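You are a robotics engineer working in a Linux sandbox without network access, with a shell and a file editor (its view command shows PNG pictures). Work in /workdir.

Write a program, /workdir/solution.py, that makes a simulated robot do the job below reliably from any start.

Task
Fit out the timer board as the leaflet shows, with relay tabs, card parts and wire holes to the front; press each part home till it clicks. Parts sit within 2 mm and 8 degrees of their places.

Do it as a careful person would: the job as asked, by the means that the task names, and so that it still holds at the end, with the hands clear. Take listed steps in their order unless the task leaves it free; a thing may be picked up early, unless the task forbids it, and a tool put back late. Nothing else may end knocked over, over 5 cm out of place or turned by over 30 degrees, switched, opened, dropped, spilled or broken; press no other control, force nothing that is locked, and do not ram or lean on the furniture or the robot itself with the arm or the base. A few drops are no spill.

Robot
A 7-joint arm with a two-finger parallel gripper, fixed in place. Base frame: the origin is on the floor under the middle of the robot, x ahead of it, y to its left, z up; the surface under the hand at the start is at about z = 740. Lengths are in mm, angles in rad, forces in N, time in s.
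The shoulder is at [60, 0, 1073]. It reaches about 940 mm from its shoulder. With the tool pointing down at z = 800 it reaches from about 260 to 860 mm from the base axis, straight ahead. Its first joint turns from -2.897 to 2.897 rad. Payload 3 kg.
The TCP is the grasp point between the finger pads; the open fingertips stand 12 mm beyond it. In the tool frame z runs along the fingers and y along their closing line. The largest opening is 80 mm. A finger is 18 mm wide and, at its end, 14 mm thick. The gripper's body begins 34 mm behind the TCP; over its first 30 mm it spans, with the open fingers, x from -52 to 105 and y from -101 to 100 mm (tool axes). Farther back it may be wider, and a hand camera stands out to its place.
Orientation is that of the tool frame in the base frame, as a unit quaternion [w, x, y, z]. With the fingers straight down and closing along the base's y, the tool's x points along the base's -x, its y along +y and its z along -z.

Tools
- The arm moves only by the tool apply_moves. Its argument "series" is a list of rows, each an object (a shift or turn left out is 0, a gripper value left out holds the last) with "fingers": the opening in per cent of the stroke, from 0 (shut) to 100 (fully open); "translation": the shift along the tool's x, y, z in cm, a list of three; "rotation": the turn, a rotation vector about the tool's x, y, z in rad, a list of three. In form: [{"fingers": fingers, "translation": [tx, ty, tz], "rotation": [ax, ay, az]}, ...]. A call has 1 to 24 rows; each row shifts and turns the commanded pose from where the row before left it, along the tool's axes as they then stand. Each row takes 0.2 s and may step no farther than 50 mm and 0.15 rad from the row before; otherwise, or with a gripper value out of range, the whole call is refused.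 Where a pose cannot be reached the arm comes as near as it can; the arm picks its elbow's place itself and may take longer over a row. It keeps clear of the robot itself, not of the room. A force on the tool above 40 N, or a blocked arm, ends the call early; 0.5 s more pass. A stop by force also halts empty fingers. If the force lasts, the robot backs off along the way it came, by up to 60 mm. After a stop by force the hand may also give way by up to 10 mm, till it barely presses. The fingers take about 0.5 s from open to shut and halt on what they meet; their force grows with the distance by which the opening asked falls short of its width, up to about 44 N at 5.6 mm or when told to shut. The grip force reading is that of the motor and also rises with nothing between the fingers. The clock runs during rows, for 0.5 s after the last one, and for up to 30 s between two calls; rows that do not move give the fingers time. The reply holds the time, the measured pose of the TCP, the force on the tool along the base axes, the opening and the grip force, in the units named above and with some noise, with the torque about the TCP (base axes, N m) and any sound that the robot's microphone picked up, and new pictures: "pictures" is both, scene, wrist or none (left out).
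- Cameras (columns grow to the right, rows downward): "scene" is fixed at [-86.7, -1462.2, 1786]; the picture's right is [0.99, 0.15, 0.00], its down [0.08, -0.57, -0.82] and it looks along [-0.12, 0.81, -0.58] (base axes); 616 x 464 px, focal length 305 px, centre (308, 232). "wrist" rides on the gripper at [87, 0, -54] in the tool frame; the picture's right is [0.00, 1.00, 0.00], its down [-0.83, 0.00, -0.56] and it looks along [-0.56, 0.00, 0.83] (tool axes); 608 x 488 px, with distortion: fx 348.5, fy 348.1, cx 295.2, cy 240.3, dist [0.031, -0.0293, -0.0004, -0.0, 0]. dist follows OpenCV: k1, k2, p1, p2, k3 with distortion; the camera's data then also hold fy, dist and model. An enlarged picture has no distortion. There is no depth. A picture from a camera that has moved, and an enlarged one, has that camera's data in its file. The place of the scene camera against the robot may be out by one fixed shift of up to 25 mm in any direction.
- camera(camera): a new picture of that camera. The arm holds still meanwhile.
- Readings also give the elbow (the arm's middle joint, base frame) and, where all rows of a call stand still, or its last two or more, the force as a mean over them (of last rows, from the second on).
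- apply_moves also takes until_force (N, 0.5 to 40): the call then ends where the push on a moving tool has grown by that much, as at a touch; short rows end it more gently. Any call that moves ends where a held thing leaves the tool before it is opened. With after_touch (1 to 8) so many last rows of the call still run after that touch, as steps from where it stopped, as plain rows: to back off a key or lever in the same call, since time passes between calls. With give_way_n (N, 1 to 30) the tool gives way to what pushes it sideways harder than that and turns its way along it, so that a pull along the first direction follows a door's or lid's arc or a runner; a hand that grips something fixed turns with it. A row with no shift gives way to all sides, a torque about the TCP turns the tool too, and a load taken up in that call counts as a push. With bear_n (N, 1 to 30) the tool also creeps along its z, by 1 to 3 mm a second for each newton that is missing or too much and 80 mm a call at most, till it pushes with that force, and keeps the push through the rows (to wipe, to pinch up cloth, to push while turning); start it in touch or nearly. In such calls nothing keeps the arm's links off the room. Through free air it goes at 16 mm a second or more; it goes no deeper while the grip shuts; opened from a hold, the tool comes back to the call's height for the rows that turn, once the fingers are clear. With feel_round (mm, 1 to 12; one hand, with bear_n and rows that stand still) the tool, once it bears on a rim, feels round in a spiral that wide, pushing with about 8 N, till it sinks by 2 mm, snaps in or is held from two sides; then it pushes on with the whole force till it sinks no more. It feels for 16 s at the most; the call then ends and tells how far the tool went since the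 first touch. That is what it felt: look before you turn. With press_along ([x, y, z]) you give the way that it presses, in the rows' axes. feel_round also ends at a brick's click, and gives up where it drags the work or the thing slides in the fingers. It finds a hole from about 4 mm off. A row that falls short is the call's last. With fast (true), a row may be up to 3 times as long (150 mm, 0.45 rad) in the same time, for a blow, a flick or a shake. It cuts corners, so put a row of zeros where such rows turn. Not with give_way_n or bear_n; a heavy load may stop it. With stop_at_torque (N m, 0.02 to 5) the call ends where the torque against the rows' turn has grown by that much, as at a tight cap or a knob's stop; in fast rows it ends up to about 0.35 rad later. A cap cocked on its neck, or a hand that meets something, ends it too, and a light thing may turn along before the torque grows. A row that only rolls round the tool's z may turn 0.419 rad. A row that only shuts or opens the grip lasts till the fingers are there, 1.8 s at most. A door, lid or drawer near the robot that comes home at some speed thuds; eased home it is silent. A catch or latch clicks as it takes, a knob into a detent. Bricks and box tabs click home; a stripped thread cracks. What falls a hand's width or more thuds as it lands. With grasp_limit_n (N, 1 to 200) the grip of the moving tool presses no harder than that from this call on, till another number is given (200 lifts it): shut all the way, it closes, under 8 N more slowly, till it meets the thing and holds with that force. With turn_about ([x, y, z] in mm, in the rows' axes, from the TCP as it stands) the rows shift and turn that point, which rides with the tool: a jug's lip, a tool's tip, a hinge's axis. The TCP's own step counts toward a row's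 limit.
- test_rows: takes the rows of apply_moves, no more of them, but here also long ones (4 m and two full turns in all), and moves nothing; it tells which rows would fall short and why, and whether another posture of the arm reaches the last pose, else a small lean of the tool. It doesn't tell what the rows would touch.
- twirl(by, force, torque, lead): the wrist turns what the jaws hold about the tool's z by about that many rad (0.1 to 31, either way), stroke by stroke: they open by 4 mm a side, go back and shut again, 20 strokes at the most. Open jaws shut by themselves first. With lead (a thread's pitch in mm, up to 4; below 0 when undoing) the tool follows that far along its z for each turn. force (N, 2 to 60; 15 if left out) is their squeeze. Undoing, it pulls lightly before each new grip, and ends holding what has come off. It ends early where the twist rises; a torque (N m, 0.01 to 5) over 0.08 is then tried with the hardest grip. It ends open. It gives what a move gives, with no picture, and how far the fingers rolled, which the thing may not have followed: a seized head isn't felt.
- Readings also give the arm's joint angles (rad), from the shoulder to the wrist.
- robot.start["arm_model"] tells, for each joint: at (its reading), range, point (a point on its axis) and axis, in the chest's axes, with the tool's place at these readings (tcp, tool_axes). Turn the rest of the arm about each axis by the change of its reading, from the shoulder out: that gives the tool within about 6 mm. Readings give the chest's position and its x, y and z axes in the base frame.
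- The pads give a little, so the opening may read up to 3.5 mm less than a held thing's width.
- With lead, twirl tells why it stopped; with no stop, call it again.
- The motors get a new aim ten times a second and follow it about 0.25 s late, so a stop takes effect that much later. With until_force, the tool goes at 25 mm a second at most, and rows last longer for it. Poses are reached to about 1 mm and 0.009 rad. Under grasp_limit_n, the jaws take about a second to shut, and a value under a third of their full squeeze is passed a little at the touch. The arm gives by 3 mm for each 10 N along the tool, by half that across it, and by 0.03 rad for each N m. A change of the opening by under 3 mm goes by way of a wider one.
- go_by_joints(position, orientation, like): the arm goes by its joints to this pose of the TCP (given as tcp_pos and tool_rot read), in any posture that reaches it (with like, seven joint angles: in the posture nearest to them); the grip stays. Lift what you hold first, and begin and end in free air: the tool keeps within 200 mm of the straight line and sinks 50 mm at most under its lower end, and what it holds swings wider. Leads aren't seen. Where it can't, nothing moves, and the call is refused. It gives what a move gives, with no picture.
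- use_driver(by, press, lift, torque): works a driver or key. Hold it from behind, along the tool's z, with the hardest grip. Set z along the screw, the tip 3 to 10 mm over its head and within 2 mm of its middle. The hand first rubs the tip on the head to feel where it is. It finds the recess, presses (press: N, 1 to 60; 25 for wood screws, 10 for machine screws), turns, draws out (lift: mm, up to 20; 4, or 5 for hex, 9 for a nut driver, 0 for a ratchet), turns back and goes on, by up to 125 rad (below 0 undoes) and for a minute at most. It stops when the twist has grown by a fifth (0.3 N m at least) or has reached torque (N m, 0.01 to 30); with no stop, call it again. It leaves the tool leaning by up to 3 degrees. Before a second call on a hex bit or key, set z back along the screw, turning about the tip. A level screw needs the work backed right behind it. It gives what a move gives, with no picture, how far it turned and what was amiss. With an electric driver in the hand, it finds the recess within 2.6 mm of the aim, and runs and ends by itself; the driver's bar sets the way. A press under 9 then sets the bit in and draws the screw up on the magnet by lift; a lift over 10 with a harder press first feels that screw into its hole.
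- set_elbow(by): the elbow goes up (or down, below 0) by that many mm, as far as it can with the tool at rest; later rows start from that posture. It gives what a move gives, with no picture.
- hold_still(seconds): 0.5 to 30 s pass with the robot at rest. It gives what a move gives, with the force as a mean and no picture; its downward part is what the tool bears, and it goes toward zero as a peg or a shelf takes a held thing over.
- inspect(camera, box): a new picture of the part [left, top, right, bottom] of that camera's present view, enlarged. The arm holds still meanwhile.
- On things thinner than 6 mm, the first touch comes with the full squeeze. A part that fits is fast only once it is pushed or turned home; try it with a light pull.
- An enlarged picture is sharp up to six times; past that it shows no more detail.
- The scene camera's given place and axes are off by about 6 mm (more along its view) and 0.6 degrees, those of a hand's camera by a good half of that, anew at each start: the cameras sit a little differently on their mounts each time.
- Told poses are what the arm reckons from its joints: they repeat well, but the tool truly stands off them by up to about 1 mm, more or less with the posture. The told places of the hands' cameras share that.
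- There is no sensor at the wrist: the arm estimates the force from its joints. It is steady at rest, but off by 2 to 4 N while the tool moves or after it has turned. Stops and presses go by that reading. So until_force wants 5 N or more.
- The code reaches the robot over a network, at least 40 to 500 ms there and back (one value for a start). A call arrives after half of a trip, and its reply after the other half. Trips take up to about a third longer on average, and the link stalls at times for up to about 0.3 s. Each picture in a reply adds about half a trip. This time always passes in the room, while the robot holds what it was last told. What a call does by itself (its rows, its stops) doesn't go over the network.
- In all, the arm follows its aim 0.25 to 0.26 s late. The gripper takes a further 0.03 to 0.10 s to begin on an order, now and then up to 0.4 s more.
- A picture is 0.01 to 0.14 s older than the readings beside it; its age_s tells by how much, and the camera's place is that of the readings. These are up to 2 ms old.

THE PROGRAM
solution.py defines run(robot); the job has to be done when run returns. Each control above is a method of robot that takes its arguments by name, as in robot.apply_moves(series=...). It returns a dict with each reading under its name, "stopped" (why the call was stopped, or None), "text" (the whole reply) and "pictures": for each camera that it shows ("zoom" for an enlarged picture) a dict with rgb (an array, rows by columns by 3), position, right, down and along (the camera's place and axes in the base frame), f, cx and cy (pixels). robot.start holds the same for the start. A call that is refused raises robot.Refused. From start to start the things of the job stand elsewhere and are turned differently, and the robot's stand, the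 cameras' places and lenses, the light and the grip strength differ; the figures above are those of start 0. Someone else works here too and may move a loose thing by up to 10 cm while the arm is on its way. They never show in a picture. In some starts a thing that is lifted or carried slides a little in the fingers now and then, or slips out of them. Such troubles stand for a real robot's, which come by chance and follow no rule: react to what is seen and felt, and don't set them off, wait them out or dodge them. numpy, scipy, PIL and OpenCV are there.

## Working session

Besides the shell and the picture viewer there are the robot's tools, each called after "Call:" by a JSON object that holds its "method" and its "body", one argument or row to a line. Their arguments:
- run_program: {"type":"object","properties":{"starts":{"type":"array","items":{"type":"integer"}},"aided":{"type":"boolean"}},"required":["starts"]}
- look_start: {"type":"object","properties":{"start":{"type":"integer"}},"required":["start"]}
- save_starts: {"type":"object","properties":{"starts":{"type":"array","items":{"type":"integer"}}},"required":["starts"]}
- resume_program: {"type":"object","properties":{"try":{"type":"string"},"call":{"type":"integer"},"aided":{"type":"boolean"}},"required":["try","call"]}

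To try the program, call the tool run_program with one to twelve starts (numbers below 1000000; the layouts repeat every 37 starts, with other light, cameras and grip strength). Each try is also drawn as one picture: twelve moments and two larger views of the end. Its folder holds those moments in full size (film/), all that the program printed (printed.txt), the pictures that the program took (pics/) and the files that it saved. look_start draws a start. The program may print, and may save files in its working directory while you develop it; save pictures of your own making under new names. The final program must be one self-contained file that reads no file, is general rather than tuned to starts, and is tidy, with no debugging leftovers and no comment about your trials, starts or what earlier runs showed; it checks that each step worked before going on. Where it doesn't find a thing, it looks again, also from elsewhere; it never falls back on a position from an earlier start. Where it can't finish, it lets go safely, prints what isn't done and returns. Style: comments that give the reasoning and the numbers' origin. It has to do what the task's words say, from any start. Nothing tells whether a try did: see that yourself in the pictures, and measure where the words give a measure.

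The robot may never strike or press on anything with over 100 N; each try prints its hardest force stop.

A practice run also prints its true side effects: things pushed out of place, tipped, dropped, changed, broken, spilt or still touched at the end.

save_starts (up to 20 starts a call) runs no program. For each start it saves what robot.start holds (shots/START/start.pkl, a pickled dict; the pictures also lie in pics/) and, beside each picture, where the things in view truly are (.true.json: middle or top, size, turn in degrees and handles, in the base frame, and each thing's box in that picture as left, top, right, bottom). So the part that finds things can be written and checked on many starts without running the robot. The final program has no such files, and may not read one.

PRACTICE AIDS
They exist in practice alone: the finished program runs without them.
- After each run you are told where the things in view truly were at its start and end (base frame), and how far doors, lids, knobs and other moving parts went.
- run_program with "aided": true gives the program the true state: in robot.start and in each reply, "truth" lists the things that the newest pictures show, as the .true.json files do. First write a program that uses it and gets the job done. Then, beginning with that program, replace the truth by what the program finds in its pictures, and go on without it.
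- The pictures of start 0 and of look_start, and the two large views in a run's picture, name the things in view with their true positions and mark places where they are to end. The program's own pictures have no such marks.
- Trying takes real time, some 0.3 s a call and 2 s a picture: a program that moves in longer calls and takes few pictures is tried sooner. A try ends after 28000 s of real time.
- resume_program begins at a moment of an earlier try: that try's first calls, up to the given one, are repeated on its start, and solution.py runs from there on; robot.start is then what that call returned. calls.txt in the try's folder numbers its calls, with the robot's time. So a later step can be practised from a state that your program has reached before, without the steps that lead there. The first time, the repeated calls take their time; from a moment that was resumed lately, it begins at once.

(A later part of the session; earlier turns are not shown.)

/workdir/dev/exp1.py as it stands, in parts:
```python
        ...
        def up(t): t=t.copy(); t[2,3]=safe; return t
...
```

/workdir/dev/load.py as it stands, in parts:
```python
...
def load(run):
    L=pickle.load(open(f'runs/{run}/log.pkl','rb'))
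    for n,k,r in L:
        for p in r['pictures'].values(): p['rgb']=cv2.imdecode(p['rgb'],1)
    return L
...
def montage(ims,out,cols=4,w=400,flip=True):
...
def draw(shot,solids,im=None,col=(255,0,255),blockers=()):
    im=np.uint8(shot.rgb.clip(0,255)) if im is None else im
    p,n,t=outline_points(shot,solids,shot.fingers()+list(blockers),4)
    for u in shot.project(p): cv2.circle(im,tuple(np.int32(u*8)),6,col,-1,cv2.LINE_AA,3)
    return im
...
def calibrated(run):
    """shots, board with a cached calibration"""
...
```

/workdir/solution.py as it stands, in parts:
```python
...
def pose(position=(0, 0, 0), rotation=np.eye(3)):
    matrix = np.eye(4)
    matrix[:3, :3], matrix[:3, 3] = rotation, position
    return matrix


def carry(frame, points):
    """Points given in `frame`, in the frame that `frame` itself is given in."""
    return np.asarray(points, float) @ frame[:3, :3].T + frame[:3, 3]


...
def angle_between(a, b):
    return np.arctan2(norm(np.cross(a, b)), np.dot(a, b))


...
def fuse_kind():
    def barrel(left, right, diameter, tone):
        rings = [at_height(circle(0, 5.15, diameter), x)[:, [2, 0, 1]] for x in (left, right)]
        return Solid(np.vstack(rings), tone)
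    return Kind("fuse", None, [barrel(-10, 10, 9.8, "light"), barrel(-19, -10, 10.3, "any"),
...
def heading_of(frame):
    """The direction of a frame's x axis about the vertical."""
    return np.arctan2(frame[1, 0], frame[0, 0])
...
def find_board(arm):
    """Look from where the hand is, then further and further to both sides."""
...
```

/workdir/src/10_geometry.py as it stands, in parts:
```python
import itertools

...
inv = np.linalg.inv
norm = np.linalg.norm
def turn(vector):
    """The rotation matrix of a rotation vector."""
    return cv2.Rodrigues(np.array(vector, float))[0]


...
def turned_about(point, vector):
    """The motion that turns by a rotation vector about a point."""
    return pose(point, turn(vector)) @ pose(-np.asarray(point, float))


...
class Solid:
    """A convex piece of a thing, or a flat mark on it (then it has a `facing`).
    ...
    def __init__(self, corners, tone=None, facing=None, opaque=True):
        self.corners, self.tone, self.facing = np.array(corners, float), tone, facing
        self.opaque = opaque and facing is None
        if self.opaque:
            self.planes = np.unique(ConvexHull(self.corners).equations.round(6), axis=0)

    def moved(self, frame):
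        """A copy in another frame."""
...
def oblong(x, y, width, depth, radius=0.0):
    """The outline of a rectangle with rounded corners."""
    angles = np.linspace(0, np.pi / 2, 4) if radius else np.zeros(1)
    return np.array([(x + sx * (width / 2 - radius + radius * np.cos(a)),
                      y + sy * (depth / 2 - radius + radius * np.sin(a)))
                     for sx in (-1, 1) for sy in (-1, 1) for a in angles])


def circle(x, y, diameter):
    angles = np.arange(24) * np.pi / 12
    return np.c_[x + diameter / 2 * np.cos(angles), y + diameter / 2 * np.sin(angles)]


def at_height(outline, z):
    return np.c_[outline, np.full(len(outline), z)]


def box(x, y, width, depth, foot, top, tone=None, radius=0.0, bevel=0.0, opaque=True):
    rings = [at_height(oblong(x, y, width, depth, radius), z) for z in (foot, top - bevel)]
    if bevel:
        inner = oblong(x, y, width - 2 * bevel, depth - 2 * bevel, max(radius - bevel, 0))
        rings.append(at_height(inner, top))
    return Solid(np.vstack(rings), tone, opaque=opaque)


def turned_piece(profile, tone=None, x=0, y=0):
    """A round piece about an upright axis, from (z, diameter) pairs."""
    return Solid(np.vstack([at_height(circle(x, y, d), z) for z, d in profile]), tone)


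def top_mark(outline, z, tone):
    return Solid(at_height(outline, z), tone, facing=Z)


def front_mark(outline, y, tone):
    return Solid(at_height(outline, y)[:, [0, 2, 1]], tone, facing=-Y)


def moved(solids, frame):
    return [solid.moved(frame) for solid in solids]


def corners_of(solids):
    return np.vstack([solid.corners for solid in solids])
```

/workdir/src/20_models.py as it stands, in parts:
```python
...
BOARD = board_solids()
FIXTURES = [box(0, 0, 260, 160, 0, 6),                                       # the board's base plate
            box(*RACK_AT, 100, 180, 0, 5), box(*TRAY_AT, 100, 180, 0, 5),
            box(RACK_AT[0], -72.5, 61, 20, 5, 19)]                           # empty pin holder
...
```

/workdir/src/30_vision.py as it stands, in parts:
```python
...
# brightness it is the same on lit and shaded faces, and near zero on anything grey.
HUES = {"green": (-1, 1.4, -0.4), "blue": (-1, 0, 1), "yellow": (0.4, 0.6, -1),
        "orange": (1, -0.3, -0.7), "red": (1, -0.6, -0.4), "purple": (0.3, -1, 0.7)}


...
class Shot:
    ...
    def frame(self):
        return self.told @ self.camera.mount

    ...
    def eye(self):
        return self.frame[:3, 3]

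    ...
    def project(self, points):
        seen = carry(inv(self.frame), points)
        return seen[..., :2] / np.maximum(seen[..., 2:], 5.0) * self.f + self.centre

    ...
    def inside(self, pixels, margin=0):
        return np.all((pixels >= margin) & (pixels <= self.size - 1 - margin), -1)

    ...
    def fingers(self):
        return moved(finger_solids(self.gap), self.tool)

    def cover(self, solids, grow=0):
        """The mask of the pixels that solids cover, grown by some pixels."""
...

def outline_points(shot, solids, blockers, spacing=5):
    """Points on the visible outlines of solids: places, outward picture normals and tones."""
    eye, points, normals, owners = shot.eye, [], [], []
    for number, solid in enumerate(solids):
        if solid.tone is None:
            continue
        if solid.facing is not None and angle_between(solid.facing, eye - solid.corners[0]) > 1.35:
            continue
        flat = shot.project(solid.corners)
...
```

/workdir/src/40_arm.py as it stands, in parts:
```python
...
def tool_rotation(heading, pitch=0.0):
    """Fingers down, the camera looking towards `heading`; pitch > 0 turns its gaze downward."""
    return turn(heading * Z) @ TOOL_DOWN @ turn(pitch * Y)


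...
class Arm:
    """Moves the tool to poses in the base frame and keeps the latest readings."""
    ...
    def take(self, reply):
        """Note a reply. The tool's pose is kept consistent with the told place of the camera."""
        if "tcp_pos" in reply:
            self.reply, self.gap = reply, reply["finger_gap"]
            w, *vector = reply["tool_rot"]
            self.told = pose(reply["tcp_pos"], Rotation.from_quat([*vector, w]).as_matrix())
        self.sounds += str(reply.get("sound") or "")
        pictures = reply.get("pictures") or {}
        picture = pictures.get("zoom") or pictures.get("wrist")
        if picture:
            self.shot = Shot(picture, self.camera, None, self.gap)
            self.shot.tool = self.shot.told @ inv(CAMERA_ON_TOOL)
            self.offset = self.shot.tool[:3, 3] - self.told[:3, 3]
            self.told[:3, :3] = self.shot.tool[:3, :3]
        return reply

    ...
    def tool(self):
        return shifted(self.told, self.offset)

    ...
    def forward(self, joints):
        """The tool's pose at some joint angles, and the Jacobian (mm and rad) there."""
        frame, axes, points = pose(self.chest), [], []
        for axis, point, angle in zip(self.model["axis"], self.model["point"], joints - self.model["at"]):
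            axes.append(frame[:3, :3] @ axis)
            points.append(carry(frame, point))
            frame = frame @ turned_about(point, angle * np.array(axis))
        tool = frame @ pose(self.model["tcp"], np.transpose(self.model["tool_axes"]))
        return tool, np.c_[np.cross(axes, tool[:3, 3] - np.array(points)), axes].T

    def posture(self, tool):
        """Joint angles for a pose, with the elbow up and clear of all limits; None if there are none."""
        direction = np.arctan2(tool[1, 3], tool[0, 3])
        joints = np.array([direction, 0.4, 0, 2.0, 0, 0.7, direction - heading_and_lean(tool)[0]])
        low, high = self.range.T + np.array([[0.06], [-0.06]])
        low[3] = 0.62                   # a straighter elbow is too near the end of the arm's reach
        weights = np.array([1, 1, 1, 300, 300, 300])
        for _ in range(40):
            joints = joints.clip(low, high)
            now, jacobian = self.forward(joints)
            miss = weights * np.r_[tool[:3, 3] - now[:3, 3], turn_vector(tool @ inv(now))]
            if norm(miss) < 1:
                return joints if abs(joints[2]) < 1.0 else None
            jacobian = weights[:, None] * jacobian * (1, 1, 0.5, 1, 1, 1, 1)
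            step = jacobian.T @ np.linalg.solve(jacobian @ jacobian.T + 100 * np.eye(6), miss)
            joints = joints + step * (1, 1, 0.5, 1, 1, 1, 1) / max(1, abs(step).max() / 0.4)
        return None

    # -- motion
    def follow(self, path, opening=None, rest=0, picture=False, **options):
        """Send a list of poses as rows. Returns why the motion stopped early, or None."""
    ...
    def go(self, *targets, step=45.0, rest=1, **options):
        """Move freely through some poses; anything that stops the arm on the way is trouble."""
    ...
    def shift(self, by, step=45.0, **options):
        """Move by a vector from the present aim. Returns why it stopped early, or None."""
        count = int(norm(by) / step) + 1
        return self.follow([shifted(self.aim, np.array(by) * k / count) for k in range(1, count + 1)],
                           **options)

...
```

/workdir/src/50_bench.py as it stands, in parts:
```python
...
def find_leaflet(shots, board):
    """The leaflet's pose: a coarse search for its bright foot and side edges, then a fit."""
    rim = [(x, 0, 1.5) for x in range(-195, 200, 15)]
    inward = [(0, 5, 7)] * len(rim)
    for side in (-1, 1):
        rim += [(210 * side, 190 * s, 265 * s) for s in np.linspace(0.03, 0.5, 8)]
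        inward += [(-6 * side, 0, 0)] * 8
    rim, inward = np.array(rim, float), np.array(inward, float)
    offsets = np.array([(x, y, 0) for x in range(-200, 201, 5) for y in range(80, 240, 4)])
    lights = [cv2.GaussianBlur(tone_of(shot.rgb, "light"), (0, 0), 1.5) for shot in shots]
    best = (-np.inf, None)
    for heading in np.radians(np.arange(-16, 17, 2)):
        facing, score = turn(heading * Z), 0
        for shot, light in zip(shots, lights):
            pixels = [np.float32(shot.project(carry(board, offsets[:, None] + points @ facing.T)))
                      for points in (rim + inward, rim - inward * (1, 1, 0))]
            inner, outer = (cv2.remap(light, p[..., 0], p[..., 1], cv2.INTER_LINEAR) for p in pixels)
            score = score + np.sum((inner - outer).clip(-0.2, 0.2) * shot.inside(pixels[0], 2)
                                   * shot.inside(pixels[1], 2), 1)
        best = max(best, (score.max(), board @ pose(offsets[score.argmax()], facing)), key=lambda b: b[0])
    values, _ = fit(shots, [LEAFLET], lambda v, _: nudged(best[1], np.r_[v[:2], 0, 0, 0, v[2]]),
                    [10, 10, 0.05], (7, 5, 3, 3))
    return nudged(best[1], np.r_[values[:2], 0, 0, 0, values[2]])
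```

View /workdir/tmp/a.jpg

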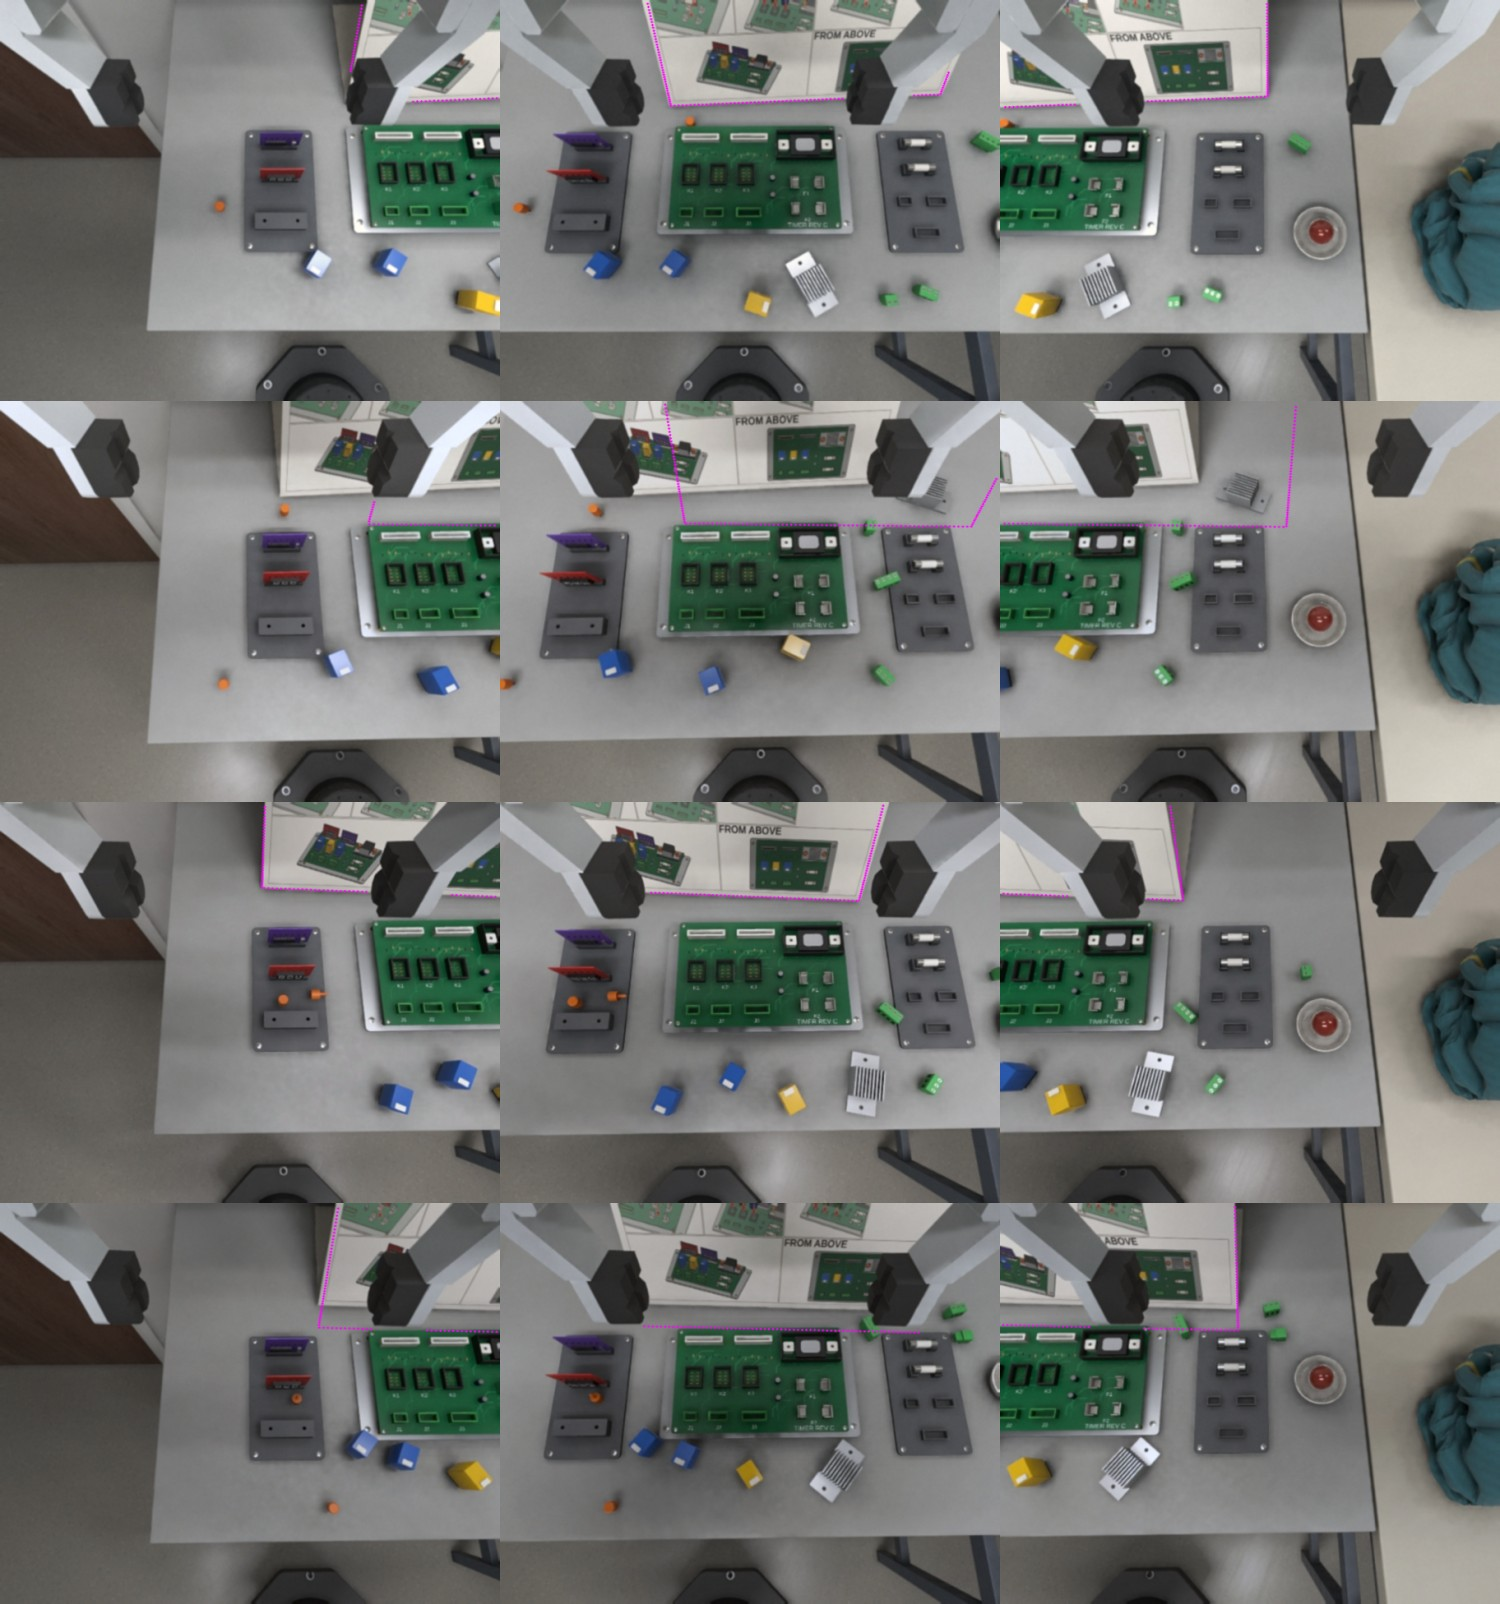

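```bash
cd /workdir; sed -i 's/reply.get("sound")/reply.get("heard")/' src/40_arm.py; cat > dev/exp2.py <<'E'
np.set_printoptions(suppress=True,linewidth=170,precision=2)
def run(robot):
    arm=Arm(robot); board=find_board(arm); bh=heading_of(board)
    for h,th,z0 in ((np.pi,0,20),(np.pi,45,25),(np.pi,55,32),(np.pi,65,42),(np.pi,73,50),(0,-20,25),(0,-30,33),(0,-42,55)):
        R=tool_rotation(bh+h,np.radians(th)); p=carry(board,(-240,-160,0)); p[2]=740
        hi=pose(p+130*Z,R); lo=pose(p+(z0+6)*Z,R)
        try: arm.go(hi,lo,opening=20)
        except Trouble as e: print(e); arm.shift(60*Z); continue
        s=arm.shift(-(z0)*Z,step=1.5,until_force=6)
        arm.follow([],rest=3)
        t=arm.tool; print(th,'z',round(t[2,3]-740,1),'tilt',np.degrees(angle_between(t[:3,2],-Z)).round(1),'F',arm.force,arm.reply['torque'],bool(s),'q',np.array(arm.reply['joint angles']),'mine',arm.posture(lo))
        if th in(65,-30):
            r=robot.start['pictures']['scene']; d=t[:3,3]+60*Z-np.array(r['position']); u=r['cx']+r['f']*d@r['right']/(d@r['along']); v=r['cy']+r['f']*d@r['down']/(d@r['along'])
            robot.inspect(camera='scene',box=[int(u-60),int(v-45),int(u+60),int(v+45)])
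        arm.shift(110*Z)
E
cat src/[1-5]*.py dev/exp2.py > solution.py
```

```text
(no output)
```

Call:
{"method": "run_program", "body": {
  "starts": [18],
  "aided": true
}}

```text
start 18: the program ran to its end; ended at 81 s after 35 calls; force stops 0; side effects: none; picture: runs/009_start18/film.png
truly, at the start (base frame, mm): finned heat sink middle [591.0, 128.0, 753.0], turned 34.0 degrees; orange push pin middle [447.0, 440.0, 751.0], turned 46.0 degrees; orange push pin middle [404.0, 468.0, 756.0], turned -120.0 degrees; red display card middle [435.0, 484.0, 770.0], turned -45.0 degrees; purple logic card middle [471.0, 521.0, 770.0], turned -45.0 degrees; cartridge fuse middle [805.0, 194.0, 756.0], turned -45.0 degrees; cartridge fuse middle [779.0, 168.0, 756.0], turned -45.0 degrees; blue relay middle [409.0, 289.0, 761.0], turned -67.0 degrees; yellow relay middle [512.0, 185.0, 761.0], turned 161.0 degrees; blue relay middle [482.0, 253.0, 761.0], turned -75.0 degrees; short terminal block middle [836.0, 88.0, 751.0], turned 52.0 degrees; long terminal block middle [682.0, 163.0, 751.0], turned -89.0 degrees
truly, at the end (base frame, mm): finned heat sink middle [591.0, 128.0, 753.0], turned 34.0 degrees; orange push pin middle [447.0, 440.0, 751.0], turned 46.0 degrees; orange push pin middle [404.0, 468.0, 756.0], turned -120.0 degrees; red display card middle [435.0, 484.0, 770.0], turned -45.0 degrees; purple logic card middle [471.0, 521.0, 770.0], turned -45.0 degrees; cartridge fuse middle [805.0, 194.0, 756.0], turned -45.0 degrees; cartridge fuse middle [779.0, 168.0, 756.0], turned -45.0 degrees; blue relay middle [409.0, 289.0, 761.0], turned -67.0 degrees; yellow relay middle [512.0, 185.0, 761.0], turned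 161.0 degrees; blue relay middle [482.0, 253.0, 761.0], turned -75.0 degrees; short terminal block middle [836.0, 88.0, 751.0], turned 52.0 degrees; medium terminal block middle [647.0, 70.0, 751.0], turned -175.0 degrees; long terminal block middle [682.0, 163.0, 751.0], turned -89.0 degrees; leaflet middle [728.0, 521.0, 873.0], turned -48.0 degrees
0 z 12.2 tilt 0.2 F [-0.51  0.76  0.75] [-0.06, 0.01, -0.08] True q [ 1.15  0.46 -0.12  2.49  0.25  0.2  -1.54] mine [ 0.98  0.41  0.01  2.5  -0.01  0.22 -1.35]
45 z 15.0 tilt 45.0 F [ 0.87  1.24 -1.67] [-0.19, -0.03, -0.21] True q [ 1.54  0.61 -0.33  2.23 -0.69  0.85 -0.52] mine [ 1.32  0.54 -0.12  2.23 -0.82  0.94 -0.45]
55 z 17.0 tilt 55.1 F [-0.04  1.01 -0.1 ] [-0.17, -0.05, -0.03] True q [ 1.57  0.68 -0.31  2.15 -0.74  1.03 -0.45] mine [ 1.38  0.6  -0.12  2.16 -0.84  1.13 -0.41]
65 z 28.0 tilt 64.9 F [-1.33  1.62 -0.11] [0.03, -0.15, -0.01] True q [ 1.61  0.74 -0.3   2.07 -0.75  1.22 -0.43] mine [ 1.43  0.66 -0.12  2.09 -0.86  1.31 -0.38]
73 z 36.6 tilt 73.1 F [ 1.11  0.53 -0.25] [-0.27, -0.02, 0.0] True q [ 1.64  0.79 -0.29  2.02 -0.78  1.36 -0.41] mine [ 1.47  0.72 -0.12  2.03 -0.87  1.45 -0.37]
-20 z 14.6 tilt 20.4 F [-1.58  1.48 -1.62] [-0.32, -0.13, 0.02] True q [ 1.92  0.66 -0.73  2.42  0.3   0.39  1.78] mine None
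-30 z 15.4 tilt 29.7 F [-0.18 -1.14 -1.07] [0.1, -0.02, 0.04] True q [ 2.14  0.84 -0.88  2.36  0.38  0.53  1.8 ] mine None
-42 z 27.6 tilt 42.1 F [-0.07  1.32 -0.89] [-0.15, -0.22, -0.19] True q [ 2.33  1.03 -1.    2.29  0.38  0.7   1.87] mine None
```

```bash
cd /workdir; cat > tmp/v.py <<'E'
exec(open('dev/load.py').read())
for run in ('007_start0','007_start16','007_start18','007_start35'):
    a,S,board=calibrated(run); D={}
    for x in S:
        hsv=cv2.cvtColor(x.rgb/255,cv2.COLOR_RGB2HSV)
        if x.tag=='survey':
            for t in x.truth:
                if t['name'][:4] in('leaf','smal','teal','finn','cart'): continue
                u=x.project(np.array(t['centre'])+(0,0,4)); m=np.zeros(hsv.shape[:2],np.uint8); cv2.circle(m,tuple(np.int32(u)),5,1,-1)
                m=(m>0)&(hsv[...,1]>0.3)
                D.setdefault(t['name'][:7] if 'term' not in t['name'] else 'block',[]).append(hsv[m])
            m=x.cover(moved(BOARD[:1],board))&~x.cover(moved(BOARD[1:],board),3); D.setdefault('pcb',[]).append(hsv[m])
    print(run,a.camera.gains)
    for k,v in D.items():
        v=np.vstack(v); h=(v[:,0]+30)%360-30; print('  ',k,len(v),np.percentile(h,[3,50,97]).round(),np.percentile(v[:,1],[3,50]).round(2),np.percentile(v[:,2],[3,50,97]).round(2))
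a,S,board=calibrated('007_start0')
ims=[draw(x,moved([Solid(s.corners,'any') for s in FIXTURES+BOARD[:1]],board)) for x in S if x.tag=='cal'][::5]
montage(ims,'tmp/a.jpg',2,760)
E
./py tmp/v.py
```

```text
007_start0 [1.028 1.002 0.972]
   orange  314 [ 19.  23. 140.] [0.36 0.71] [0.28 0.49 0.84]
   red dis 70 [-4. -0.  1.] [0.33 0.6 ] [0.2  0.31 0.37]
   purple  102 [259. 260. 263.] [0.31 0.53] [0.23 0.3  0.34]
   blue re 227 [218. 220. 222.] [0.42 0.65] [0.49 0.59 0.87]
   yellow  219 [44. 45. 47.] [0.44 0.73] [0.68 0.84 1.  ]
   pcb 34246 [141. 147. 150.] [0.21 0.57] [0.24 0.39 0.52]
   block 376 [126. 130. 131.] [0.31 0.46] [0.41 0.64 0.8 ]
   red tra 81 [4. 5. 7.] [0.35 0.53] [0.42 0.5  0.79]
007_start16 [0.941 0.98  1.092]
   orange  321 [20. 23. 26.] [0.44 0.71] [0.47 0.69 0.88]
   red dis 72 [-2.  2.  3.] [0.38 0.6 ] [0.19 0.34 0.45]
   purple  105 [261. 262. 264.] [0.31 0.52] [0.27 0.34 0.41]
   blue re 242 [218. 220. 224.] [0.49 0.69] [0.43 0.59 0.74]
   yellow  47 [42. 45. 46.] [0.31 0.67] [0.57 0.69 0.82]
   pcb 36008 [137. 144. 148.] [0.19 0.52] [0.24 0.37 0.48]
   block 433 [124. 128. 130.] [0.32 0.46] [0.31 0.62 0.7 ]
   red tra 75 [1. 6. 8.] [0.38 0.57] [0.43 0.47 0.63]
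007_start18 [0.966 0.988 1.05 ]
   orange  319 [19. 22. 24.] [0.48 0.73] [0.27 0.6  0.83]
   red dis 47 [-2.  1.  4.] [0.31 0.58] [0.14 0.27 0.34]
   purple  81 [261. 263. 264.] [0.38 0.54] [0.23 0.29 0.33]
   blue re 404 [218. 219. 221.] [0.6  0.72] [0.42 0.61 0.74]
   yellow  162 [43. 44. 46.] [0.57 0.72] [0.56 0.83 0.86]
   pcb 34910 [140. 146. 149.] [0.23 0.56] [0.25 0.35 0.46]
   block 379 [125. 128. 130.] [0.32 0.47] [0.34 0.6  0.72]
   red tra 76 [1. 5. 9.] [0.33 0.56] [0.41 0.47 0.69]
007_start35 [0.933 0.981 1.1  ]
   orange  324 [16. 21. 24.] [0.46 0.72] [0.32 0.55 0.76]
   red dis 81 [-1.  2.  4.] [0.33 0.65] [0.16 0.26 0.35]
   purple  89 [259. 261. 263.] [0.32 0.55] [0.19 0.25 0.3 ]
   blue re 264 [219. 221. 225.] [0.34 0.61] [0.36 0.48 0.72]
   yellow  243 [44. 46. 47.] [0.73 0.85] [0.49 0.61 0.78]
   pcb 35130 [139. 145. 149.] [0.23 0.57] [0.22 0.33 0.42]
   block 480 [123. 128. 131.] [0.35 0.52] [0.26 0.54 0.59]
   red tra 77 [-4.  5.  7.] [0.33 0.56] [0.36 0.42 0.63]
```

View /workdir/tmp/a.jpg

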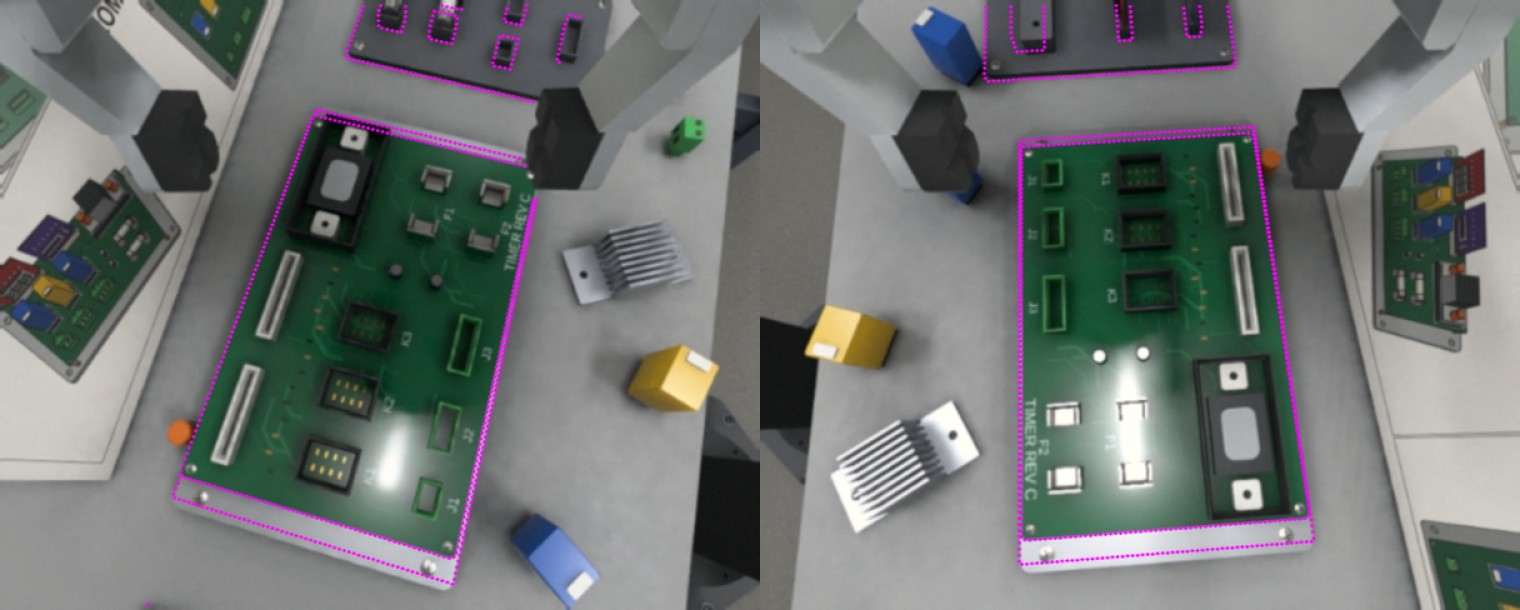

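```bash
cd /workdir; cat >> src/10_geometry.py <<'E'


class Obstacles:
    """Many solids, stacked so that the distance to the nearest one is quick to find."""

    def __init__(self, solids):
        self.solids = [solid for solid in solids if solid.opaque]
        self.planes = np.vstack([solid.planes for solid in self.solids])
        self.corners = corners_of(self.solids)
        self.first_plane = np.cumsum([0] + [len(solid.planes) for solid in self.solids[:-1]])
        self.first_corner = np.cumsum([0] + [len(solid.corners) for solid in self.solids[:-1]])

    def room(self, points):
        """How far each point is from the nearest obstacle, at least."""
        heights = np.asarray(points) @ self.planes[:, :3].T + self.planes[:, 3]
        return np.maximum.reduceat(heights, self.first_plane, axis=1).min(1)

    def clearance(self, solids, frame):
        """How far solids, given in `frame`, are from the nearest obstacle, at least.

        Two convex pieces are at least as far apart as one of them is outside a face of the other.
        """
        corners, planes, least = carry(inv(frame), self.corners), self.planes @ frame, np.inf
        for solid in solids:
            if solid.opaque:
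                theirs = (solid.corners @ planes[:, :3].T).min(0) + planes[:, 3]
                own = np.minimum.reduceat(corners @ solid.planes[:, :3].T, self.first_corner)
                least = min(least, np.maximum(np.maximum.reduceat(theirs, self.first_plane),
                                              (own + solid.planes[:, 3]).max(1)).min())
        return least

    def hide(self, eye, point):
        """Whether something stands in the last 100 mm of a line of sight."""
        steps = np.arange(3, 100, 1.5)[:, None]
        return self.room(point + steps * (eye - point) / norm(eye - point)).min() < 0.5
E
cat > src/20_models.py <<'E'


# ---------------------------------------------------------------------------------------------
# Shapes of the kit and the hand, measured from calibrated close-up pictures and by touch.
# The board's frame: origin on the bench under its middle, x to the right, y to the back, z up.
# A part's frame: origin in the middle of its foot, z up, its front towards -y.
# ---------------------------------------------------------------------------------------------
BOARD_TOP, RIM = 20, 28                 # heights of the board's face and of its sockets' rims
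SINK_AT = (70, 42)
CARD_SLOTS = ((-76, 54), (-8, 54))
FUSE_CLIPS = ((70, -14), (70, -50))
RELAY_SOCKETS = ((-88, 0), (-50, 0), (-12, 0))
BLOCK_SOCKETS = ((-90, -54), (-54, -54), (-8, -54))
POLE = 7.62                             # pitch of a terminal block's poles

# The rack and the tray are screwed down beside the board. Their nests: where a part's foot rests.
RACK_X, TRAY_X = -235, 232
CARD_NESTS = [(RACK_X, y, 5.4) for y in (-3.5, 46.5)]
FUSE_NESTS = [(TRAY_X, y, 10.9) for y in (11.5, 49.5)]
PIN_NESTS = [(RACK_X + dx, -72.5, 7) for dx in (-22, 22)]
BENCH_LEFT, BENCH_RIGHT, BENCH_FRONT = -405, 400, -200


def board_solids():
    x, y = SINK_AT
    solids = [box(0, 0, 230, 150, BOARD_TOP - 1.6, BOARD_TOP, "green", radius=3)]
    solids += [box(*slot, 51.5, 9, BOARD_TOP, 29, "light") for slot in CARD_SLOTS]
    solids += [box(*socket, 23.5, 29.6, BOARD_TOP, RIM, "dark") for socket in RELAY_SOCKETS]
    for poles, socket in enumerate(BLOCK_SOCKETS, 2):
        size = (poles * POLE + 2.3, 12.3)
        solids += [box(*socket, *size, BOARD_TOP, RIM), top_mark(oblong(*socket, *size), RIM, "light")]
    solids += [top_mark(oblong(x, y, 26, 18, 4.5), RIM + 0.3, "light"), box(x, y, 40, 30, BOARD_TOP, RIM)]
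    for side in (-1, 1):                # the heat sink's posts and frame, and the fuse clips
        solids += [top_mark(oblong(x + 30 * side, y, 14, 14, 2), RIM + 0.1, "light"),
                   top_mark(circle(x + 30 * side, y, 4.5), RIM + 0.1, "dark"),
                   box(x + 30 * side, y, 14, 14, BOARD_TOP, RIM),
                   box(x, y + 20 * side, 82, 2, BOARD_TOP, 33),
                   box(x + 40 * side, y, 2, 42, BOARD_TOP, 33)]
        solids += [box(cx + 15.8 * side, cy, 11.5, 15.5, BOARD_TOP, 31.5) for cx, cy in FUSE_CLIPS]
    solids += [box(24, cy, 8, 8, BOARD_TOP, 30.5, radius=3) for cy in (-6, -30)]       # capacitors
    return solids


BOARD = board_solids()
UNDER_BOARD = box(0, 0, 228, 148, 0, BOARD_TOP - 1.6)
FIXTURES = [box(0, 0, 264, 162, 0, 8), UNDER_BOARD]
FIXTURES += [box(x, -15.5, 100, 180, 0, 5) for x in (RACK_X, TRAY_X)]
FIXTURES += [box(RACK_X, PIN_NESTS[0][1], 62, 20, 5, 18)]
FIXTURES += [box(x, y, 52, 10, 5, 13.5) for x, y, _ in CARD_NESTS]
FIXTURES += [box(x + dx, y, 12, 17, 5, 16.5) for dx in (-16, 16) for x, y, _ in FUSE_NESTS]
FIXTURES += [box(TRAY_X + dx, y, width, 13, 5, 13)                           # empty block nests
             for dx, y, width in ((-23, -36, 19), (21, -36, 26), (0, -80, 34))]
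FIXTURES += [box(700, 100, 470, 900, 0, 150)]                                # whatever is on the next table
BENCH = box(0, 100, 1000, 620, -50, 0)

# The leaflet is a 420 mm wide sheet that leans back from its foot edge, where its frame lies.
# It can slide, so the wedge that the hand keeps clear of is 4 mm larger.
LEAFLET = Solid([(x, y + dy, z) for x in (-210, 210) for y, z in ((0, 1.5), (190, 265))
                 for dy in (0, 3)], "light")
LEAFLET_STAND = Solid([(x, y, z) for x in (-214, 214) for y, z in ((-6, 0), (189, 271), (260, 0))])


class Kind:
    """A kind of thing. `hold` is (width, depth, height of the middle) of the piece that is gripped.

    `twins` are the motions that leave it looking and fitting the same.
    """

    def __init__(self, name, hue, solids, hold=None, round_about=None, two_way=False):
        self.name, self.hue, self.solids, self.hold = name, hue, solids, hold
        self.round_about = round_about
        self.corners = corners_of([solid for solid in solids if solid.opaque])
        low, high = self.corners.min(0), self.corners.max(0)
        self.middle, self.size = (low + high) / 2, norm(high - low)
        self.twins = [pose(rotation=turn(angle * Z)) for angle in ((0, np.pi) if two_way else (0,))]
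        if round_about is not None:
            self.twins = [turned_about(self.middle, angle * round_about) @ twin
                          for angle in np.arange(24) * np.pi / 12 for twin in self.twins]


def relay_kind(hue):
    return Kind(f"{hue} relay", hue, [box(0, 0, 21.5, 28, 8, 40, hue, radius=1.5, bevel=0.8),
                                      box(0, 0, 18, 24, 0, 8),
                                      box(0, -9.3, 12, 6, 40, 41.2, "not " + hue, radius=1.2)],
                (21.5, 28, 29))


def block_kind(name, poles):
    width = poles * POLE
    solids = [box(0, 0, width, 13, 8, 23, "lime", bevel=0.5), box(0, 0, width - 2.2, 7.6, 0.4, 8, "lime")]
    for x in (np.arange(poles) - (poles - 1) / 2) * POLE:
        solids += [top_mark(circle(x, 2, 4.7), 23.2, "not green"),           # screw
                   front_mark(oblong(x, 14.7, 4.5, 6.1), -6.55, "not green")]  # wire hole
    return Kind(f"{name} terminal block", "lime", solids, (width, 13, 15.5))


def card_kind(name, hue, components):
    return Kind(f"{hue} {name} card", hue, [box(0, 0, 56, 1.6, 9.3, 50, hue),
                                            box(0, 0, 44, 1.6, 0, 9.3), components], (56, 1.6, 42))


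def sink_kind():
    solids = [box(0, 0, 76, 36, 0, 3.8, radius=1.5), top_mark(oblong(0, 0, 76, 36, 1.5), 3.8, "any"),
              box(0, 0, 36, 36, 3.8, 25.9)]
    solids += [top_mark(circle(x, 0, 5.3), 3.8, "dark") for x in (-30, 30)]
    solids += [top_mark(oblong(0, 4.28 * fin, 36, 1.7), 26, "light") for fin in range(-4, 5)]
    return Kind("heat sink", None, solids, (36, 36, 14), two_way=True)


def fuse_kind():
    def ring(x, diameter):
        return at_height(circle(0, 5.15, diameter), x)[:, [2, 0, 1]]
    solids = [Solid(np.vstack([ring(-10, 9.8), ring(10, 9.8)]), "any")]
    for end in (-1, 1):                 # a metal cap with a bevelled end face
        solids += [Solid(np.vstack([ring(10 * end, 10.3), ring(18.3 * end, 10.3), ring(19 * end, 9)]), "any"),
                   Solid(ring(19.05 * end, 9), "any", facing=end * X)]
    return Kind("fuse", None, solids, (38, 9.8, 5.15), round_about=X, two_way=True)


SINK, FUSE = sink_kind(), fuse_kind()
PIN = Kind("push pin", "orange", [turned_piece([(11, 13), (22, 13), (23, 11)], "orange"),
                                  turned_piece([(0, 2), (2.2, 4), (11, 4)], "orange")],
           (13, 13, 17), round_about=Z)
RED_CARD = card_kind("display", "red", box(0, -3.3, 38, 5, 12, 28))
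PURPLE_CARD = card_kind("logic", "purple", box(0, -2.3, 44, 3, 12, 26))
BLUE_RELAY, YELLOW_RELAY = relay_kind("blue"), relay_kind("yellow")
BLOCKS = [block_kind("short", 2), block_kind("medium", 3), block_kind("long", 4)]
DISH = Kind("dish with a ball", "red",  # not of the kit: it is only found to be kept clear of
            [turned_piece([(24 + 17 * np.sin(a), 34 * np.cos(a)) for a in np.linspace(-1.4, 1.4, 9)], "red"),
             turned_piece([(0, 72), (12, 72)]), turned_piece([(12, 72), (20, 72)], opaque=True)],
            round_about=Z)
KINDS = [SINK, PIN, RED_CARD, PURPLE_CARD, FUSE, BLUE_RELAY, YELLOW_RELAY, *BLOCKS, DISH]

# The leaflet's steps 2 to 7, in order: each part with the place of its foot when it is home.
STEPS = [(SINK, (*SINK_AT, RIM))]
STEPS += [(PIN, (SINK_AT[0] + dx, SINK_AT[1], RIM + 4 - 11)) for dx in (-30, 30)]
STEPS += [(kind, (*slot, BOARD_TOP)) for kind, slot in zip((RED_CARD, PURPLE_CARD), CARD_SLOTS)]
STEPS += [(FUSE, (*clips, 23.3)) for clips in FUSE_CLIPS]
STEPS += [(kind, (*socket, BOARD_TOP))
          for kind, socket in zip((BLUE_RELAY, YELLOW_RELAY, BLUE_RELAY), RELAY_SOCKETS)]
STEPS += [(kind, (*socket, BOARD_TOP)) for kind, socket in zip(BLOCKS, BLOCK_SOCKETS)]

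# The hand, in the tool's frame. The camera's place is from the robot's description; calibration
# finds the rest. Behind the fingers: the body, a bar on one side, the camera, and the wrist.
CAMERA_ON_TOOL = pose((86.8, 0, -53.6), turn(-0.5972 * Y) @ turn(np.pi / 2 * Z))
HAND = [box(0, 0, 64, 204, -112, -34), box(-26, 0, 52, 92, -112, -44.5),
        Solid([(x, y, z) for y in (-22, 22)
               for x, z in ((30, -48.5), (96, -48.5), (110, -66), (110, -112), (30, -112))]),
        box(0, 0, 112, 112, -280, -112, radius=45)]


@functools.lru_cache(64)
def finger_solids(gap, oversize=0.0):
    """Each finger is a pad, 18 mm wide and 14.7 thick, on a shank that flares outwards."""
    def piece(side, levels):
        return Solid([(x, side * (gap / 2 + y), z) for z, inner, outer, half in levels
                      for y in (inner - oversize, outer + oversize)
                      for x in (-half - oversize, half + oversize)])
    return [piece(side, levels) for side in (-1, 1) for levels in (
        [(12 - oversize, 0, 14.7, 9), (-7, 0, 14.7, 9)],
        [(-5, 3.5, 15.5, 9.2), (-22, 8.5, 26, 11), (-60, 8.5, 26, 11)])]
E
python3 - <<'E'
import re
p='/workdir/src/20_models.py'; s=open(p).read()
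s=s.replace('''             turned_piece([(0, 72), (12, 72)]), turned_piece([(12, 72), (20, 72)], opaque=True)],
            round_about=Z)''','''             turned_piece([(0, 72), (19, 72)])], round_about=Z)''')
open(p,'w').write(s)
p='/workdir/src/10_geometry.py'; s=open(p).read()
s=s.replace('import itertools','import functools').replace('''def turned_piece(profile, tone=None, x=0, y=0):''','def turned_piece(profile, tone=None):').replace('circle(x, y, d), z) for z, d','circle(0, 0, d), z) for z, d')
s=s.replace('radius=0.0, bevel=0.0, opaque=True):','radius=0.0, bevel=0.0):').replace('Solid(np.vstack(rings), tone, opaque=opaque)','Solid(np.vstack(rings), tone)')
s=s.replace('ConvexHull(self.corners).equations.round(6)','ConvexHull(self.corners).equations.round(6) + 0.0')
open(p,'w').write(s)
p='/workdir/src/30_vision.py'; s=open(p).read()
s='\n\n'+s
s=s.replace('''HUES = {"green": (-1, 1.4, -0.4), "blue": (-1, 0, 1), "yellow": (0.4, 0.6, -1),
        "orange": (1, -0.3, -0.7), "red": (1, -0.6, -0.4), "purple": (0.3, -1, 0.7)}
''','''# "lime" sets the terminal blocks off from the board's bluer green as well.
HUES = {"green": (-1, 1.4, -0.4), "lime": (1.4, 1.3, -2.7), "blue": (-1, 0, 1), "yellow": (0.4, 0.6, -1),
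        "orange": (1, -0.3, -0.7), "red": (1, -0.6, -0.4), "purple": (0.3, -1, 0.7)}
# The parts' places on the colour wheel, in degrees. Each holds to about 5; the board is at 146.
HUE_ANGLES = {"red": 1, "orange": 22, "yellow": 45, "lime": 126, "blue": 220, "purple": 261}
''')
s=s.replace('moved(finger_solids(self.gap), self.tool)','moved(finger_solids(round(self.gap, 1), 0.6), self.tool)')
s=s.replace('''def outline_points(''','''def colour_patches(shot, hue, hidden):
    """The patches of a part's colour outside a mask, each as an array of its pixels."""
    angle, saturation, value = cv2.split(cv2.cvtColor(shot.rgb / 255, cv2.COLOR_RGB2HSV))
    mask = (abs((angle - HUE_ANGLES[hue] + 180) % 360 - 180) < 10.5) & (saturation > 0.27) & (value > 0.08)
    mask = cv2.morphologyEx(np.uint8(mask & ~hidden), cv2.MORPH_OPEN, np.ones((3, 3)))
    count, labels = cv2.connectedComponents(cv2.morphologyEx(mask, cv2.MORPH_CLOSE, np.ones((5, 5))))
    rows, columns = np.nonzero(labels)
    pixels, labels = np.c_[columns, rows], labels[rows, columns]
    return [pixels[labels == label] for label in range(1, count)]


def outline_points(''',1)
open(p,'w').write(s)
p='/workdir/src/40_arm.py'; s=open(p).read()
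s='\n\n'+s
s=s.replace('''"""The tool's pose at some joint angles, and the Jacobian (mm and rad) there."""''','''"""The tool's pose at some joint angles, and each joint's axis and a point on it."""''')
s=s.replace('''        return tool, np.c_[np.cross(axes, tool[:3, 3] - np.array(points)), axes].T
''','''        return tool, np.array(axes), np.array(points)
''')
s=s.replace('now, jacobian = self.forward(joints)','now, axes, points = self.forward(joints)')
s=s.replace('''            jacobian = weights[:, None] * jacobian * (1, 1, 0.5, 1, 1, 1, 1)
            step = jacobian.T @ np.linalg.solve(jacobian @ jacobian.T + 100 * np.eye(6), miss)
            joints = joints + step * (1, 1, 0.5, 1, 1, 1, 1) / max(1, abs(step).max() / 0.4)
        return None
''','''            jacobian = weights[:, None] * np.c_[np.cross(axes, now[:3, 3] - points), axes].T * ease
            step = jacobian.T @ np.linalg.solve(jacobian @ jacobian.T + 100 * np.eye(6), miss)
            joints = joints + step * ease / max(1, abs(step).max() / 0.4)
        return None

    def strain(self, joints):
        """0 in an easy posture; it grows near the joints' limits and with a stretched elbow."""
        margins = np.minimum(joints - self.range[:, 0], self.range[:, 1] - joints)
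        return 2.5 * np.sum((0.4 - margins).clip(0)) + 2.5 * max(0.95 - joints[3], 0)

    def forearm(self, joints):
        """Points inside the forearm and the wrist's side housing; neither is over 62 mm from one."""
        _, axes, points = self.forward(joints)
        return [points[5] + (points[3] - points[5]) * along + axes[5] * aside
                for along in (0, 0.25, 0.5) for aside in (-70, 0, 70)]
''')
s=s.replace('''        weights = np.array([1, 1, 1, 300, 300, 300])
        for _ in range(40):''','''        weights, ease = np.array([1, 1, 1, 300, 300, 300]), np.array([1, 1, 0.5, 1, 1, 1, 1])
        for _ in range(25):''')
open(p,'w').write(s)
p='/workdir/src/50_bench.py'; s=open(p).read()
s='\n\n'+s
s=s.replace('''    best = (-np.inf, None)
    for heading''','''    counts = [np.float32(~shot.cover(shot.fingers() + moved(BOARD + FIXTURES, board), 3)) for shot in shots]
    best = (-np.inf, None)
    for heading''')
s=s.replace('for shot, light in zip(shots, lights):','for shot, light, count in zip(shots, lights, counts):')
s=s.replace('''            inner, outer = (cv2.remap(light, p[..., 0], p[..., 1], cv2.INTER_LINEAR) for p in pixels)
            score = score + np.sum((inner - outer).clip(-0.2, 0.2) * shot.inside(pixels[0], 2)
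                                   * shot.inside(pixels[1], 2), 1)
''','''            inner, outer, inner_counts, outer_counts = (
                cv2.remap(image, p[..., 0], p[..., 1], cv2.INTER_LINEAR) for image in (light, count) for p in pixels)
            score = score + np.sum((inner - outer).clip(-0.2, 0.2) * inner_counts * outer_counts, 1)
''')
s=s.replace('for y in range(80, 240, 4)])','for y in range(90, 240, 4)])')
open(p,'w').write(s)
E
rm runs/*/cal.pkl; cat > tmp/v.py <<'E'
exec(open('dev/load.py').read())
for s in (0,16,18,35):
    a,S,board=calibrated(f'007_start{s}')
    sv=[x for x in S if x.tag=='survey']; t=time.time(); lf=inv(board)@find_leaflet(sv,board)
    T=[t for x in S for t in x.truth if t['name']=='leaflet'][0]
    print(s,board[:3,3],lf[:3,3],np.degrees(heading_of(lf)),carry(lf,(0,96.5,0)),carry(inv(board),T['centre']),T['yaw']-np.degrees(heading_of(board)),time.time()-t)
t=time.time(); q=a.posture(pose((600,100,760),tool_rotation(0.3,0.2))); print(time.time()-t,a.forward(q)[2],a.range.T)
E
./py tmp/v.py
```

```text
0 [606.833 -49.612 740.651] [ 79.151 129.383   0.   ] 2.535837585156917 [ 74.881 225.788   0.   ] [ 74.52  223.123 132.349] 2.9661592156867442 2.3121421337127686
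16 [428.424 429.513 740.584] [-23.857 142.949   0.   ] 1.9720953120745497 [-27.178 239.392   0.   ] [-27.752 237.605 132.416] 2.057428875311011 1.4163942337036133
18 [606.715 323.333 740.771] [-59.184 132.112   0.   ] -3.178960317388079 [-53.833 228.464   0.   ] [-54.419 225.435 132.229] -2.896286984978474 1.614091157913208
35 [534.668 394.217 740.505] [ 29.088 120.319   0.   ] -2.205532202641287 [ 32.802 216.748   0.   ] [ 33.566 214.344 132.495] -1.9851074186514523 1.7768235206604004
0.0016016960144042969 [[  60.1      0.    1073.1  ]
 [  60.1      0.    1073.1  ]
 [ 241.311   34.925 1329.662]
 [ 307.114   47.369 1281.499]
 [ 554.486   93.82   979.968]
 [ 554.486   93.82   979.968]
 [ 618.512  105.841  857.657]] [[-2.862 -1.728 -2.862  0.105 -2.862 -0.576 -3.648]
 [ 2.862  1.728  2.862  3.037  2.862  3.124  2.077]]
```

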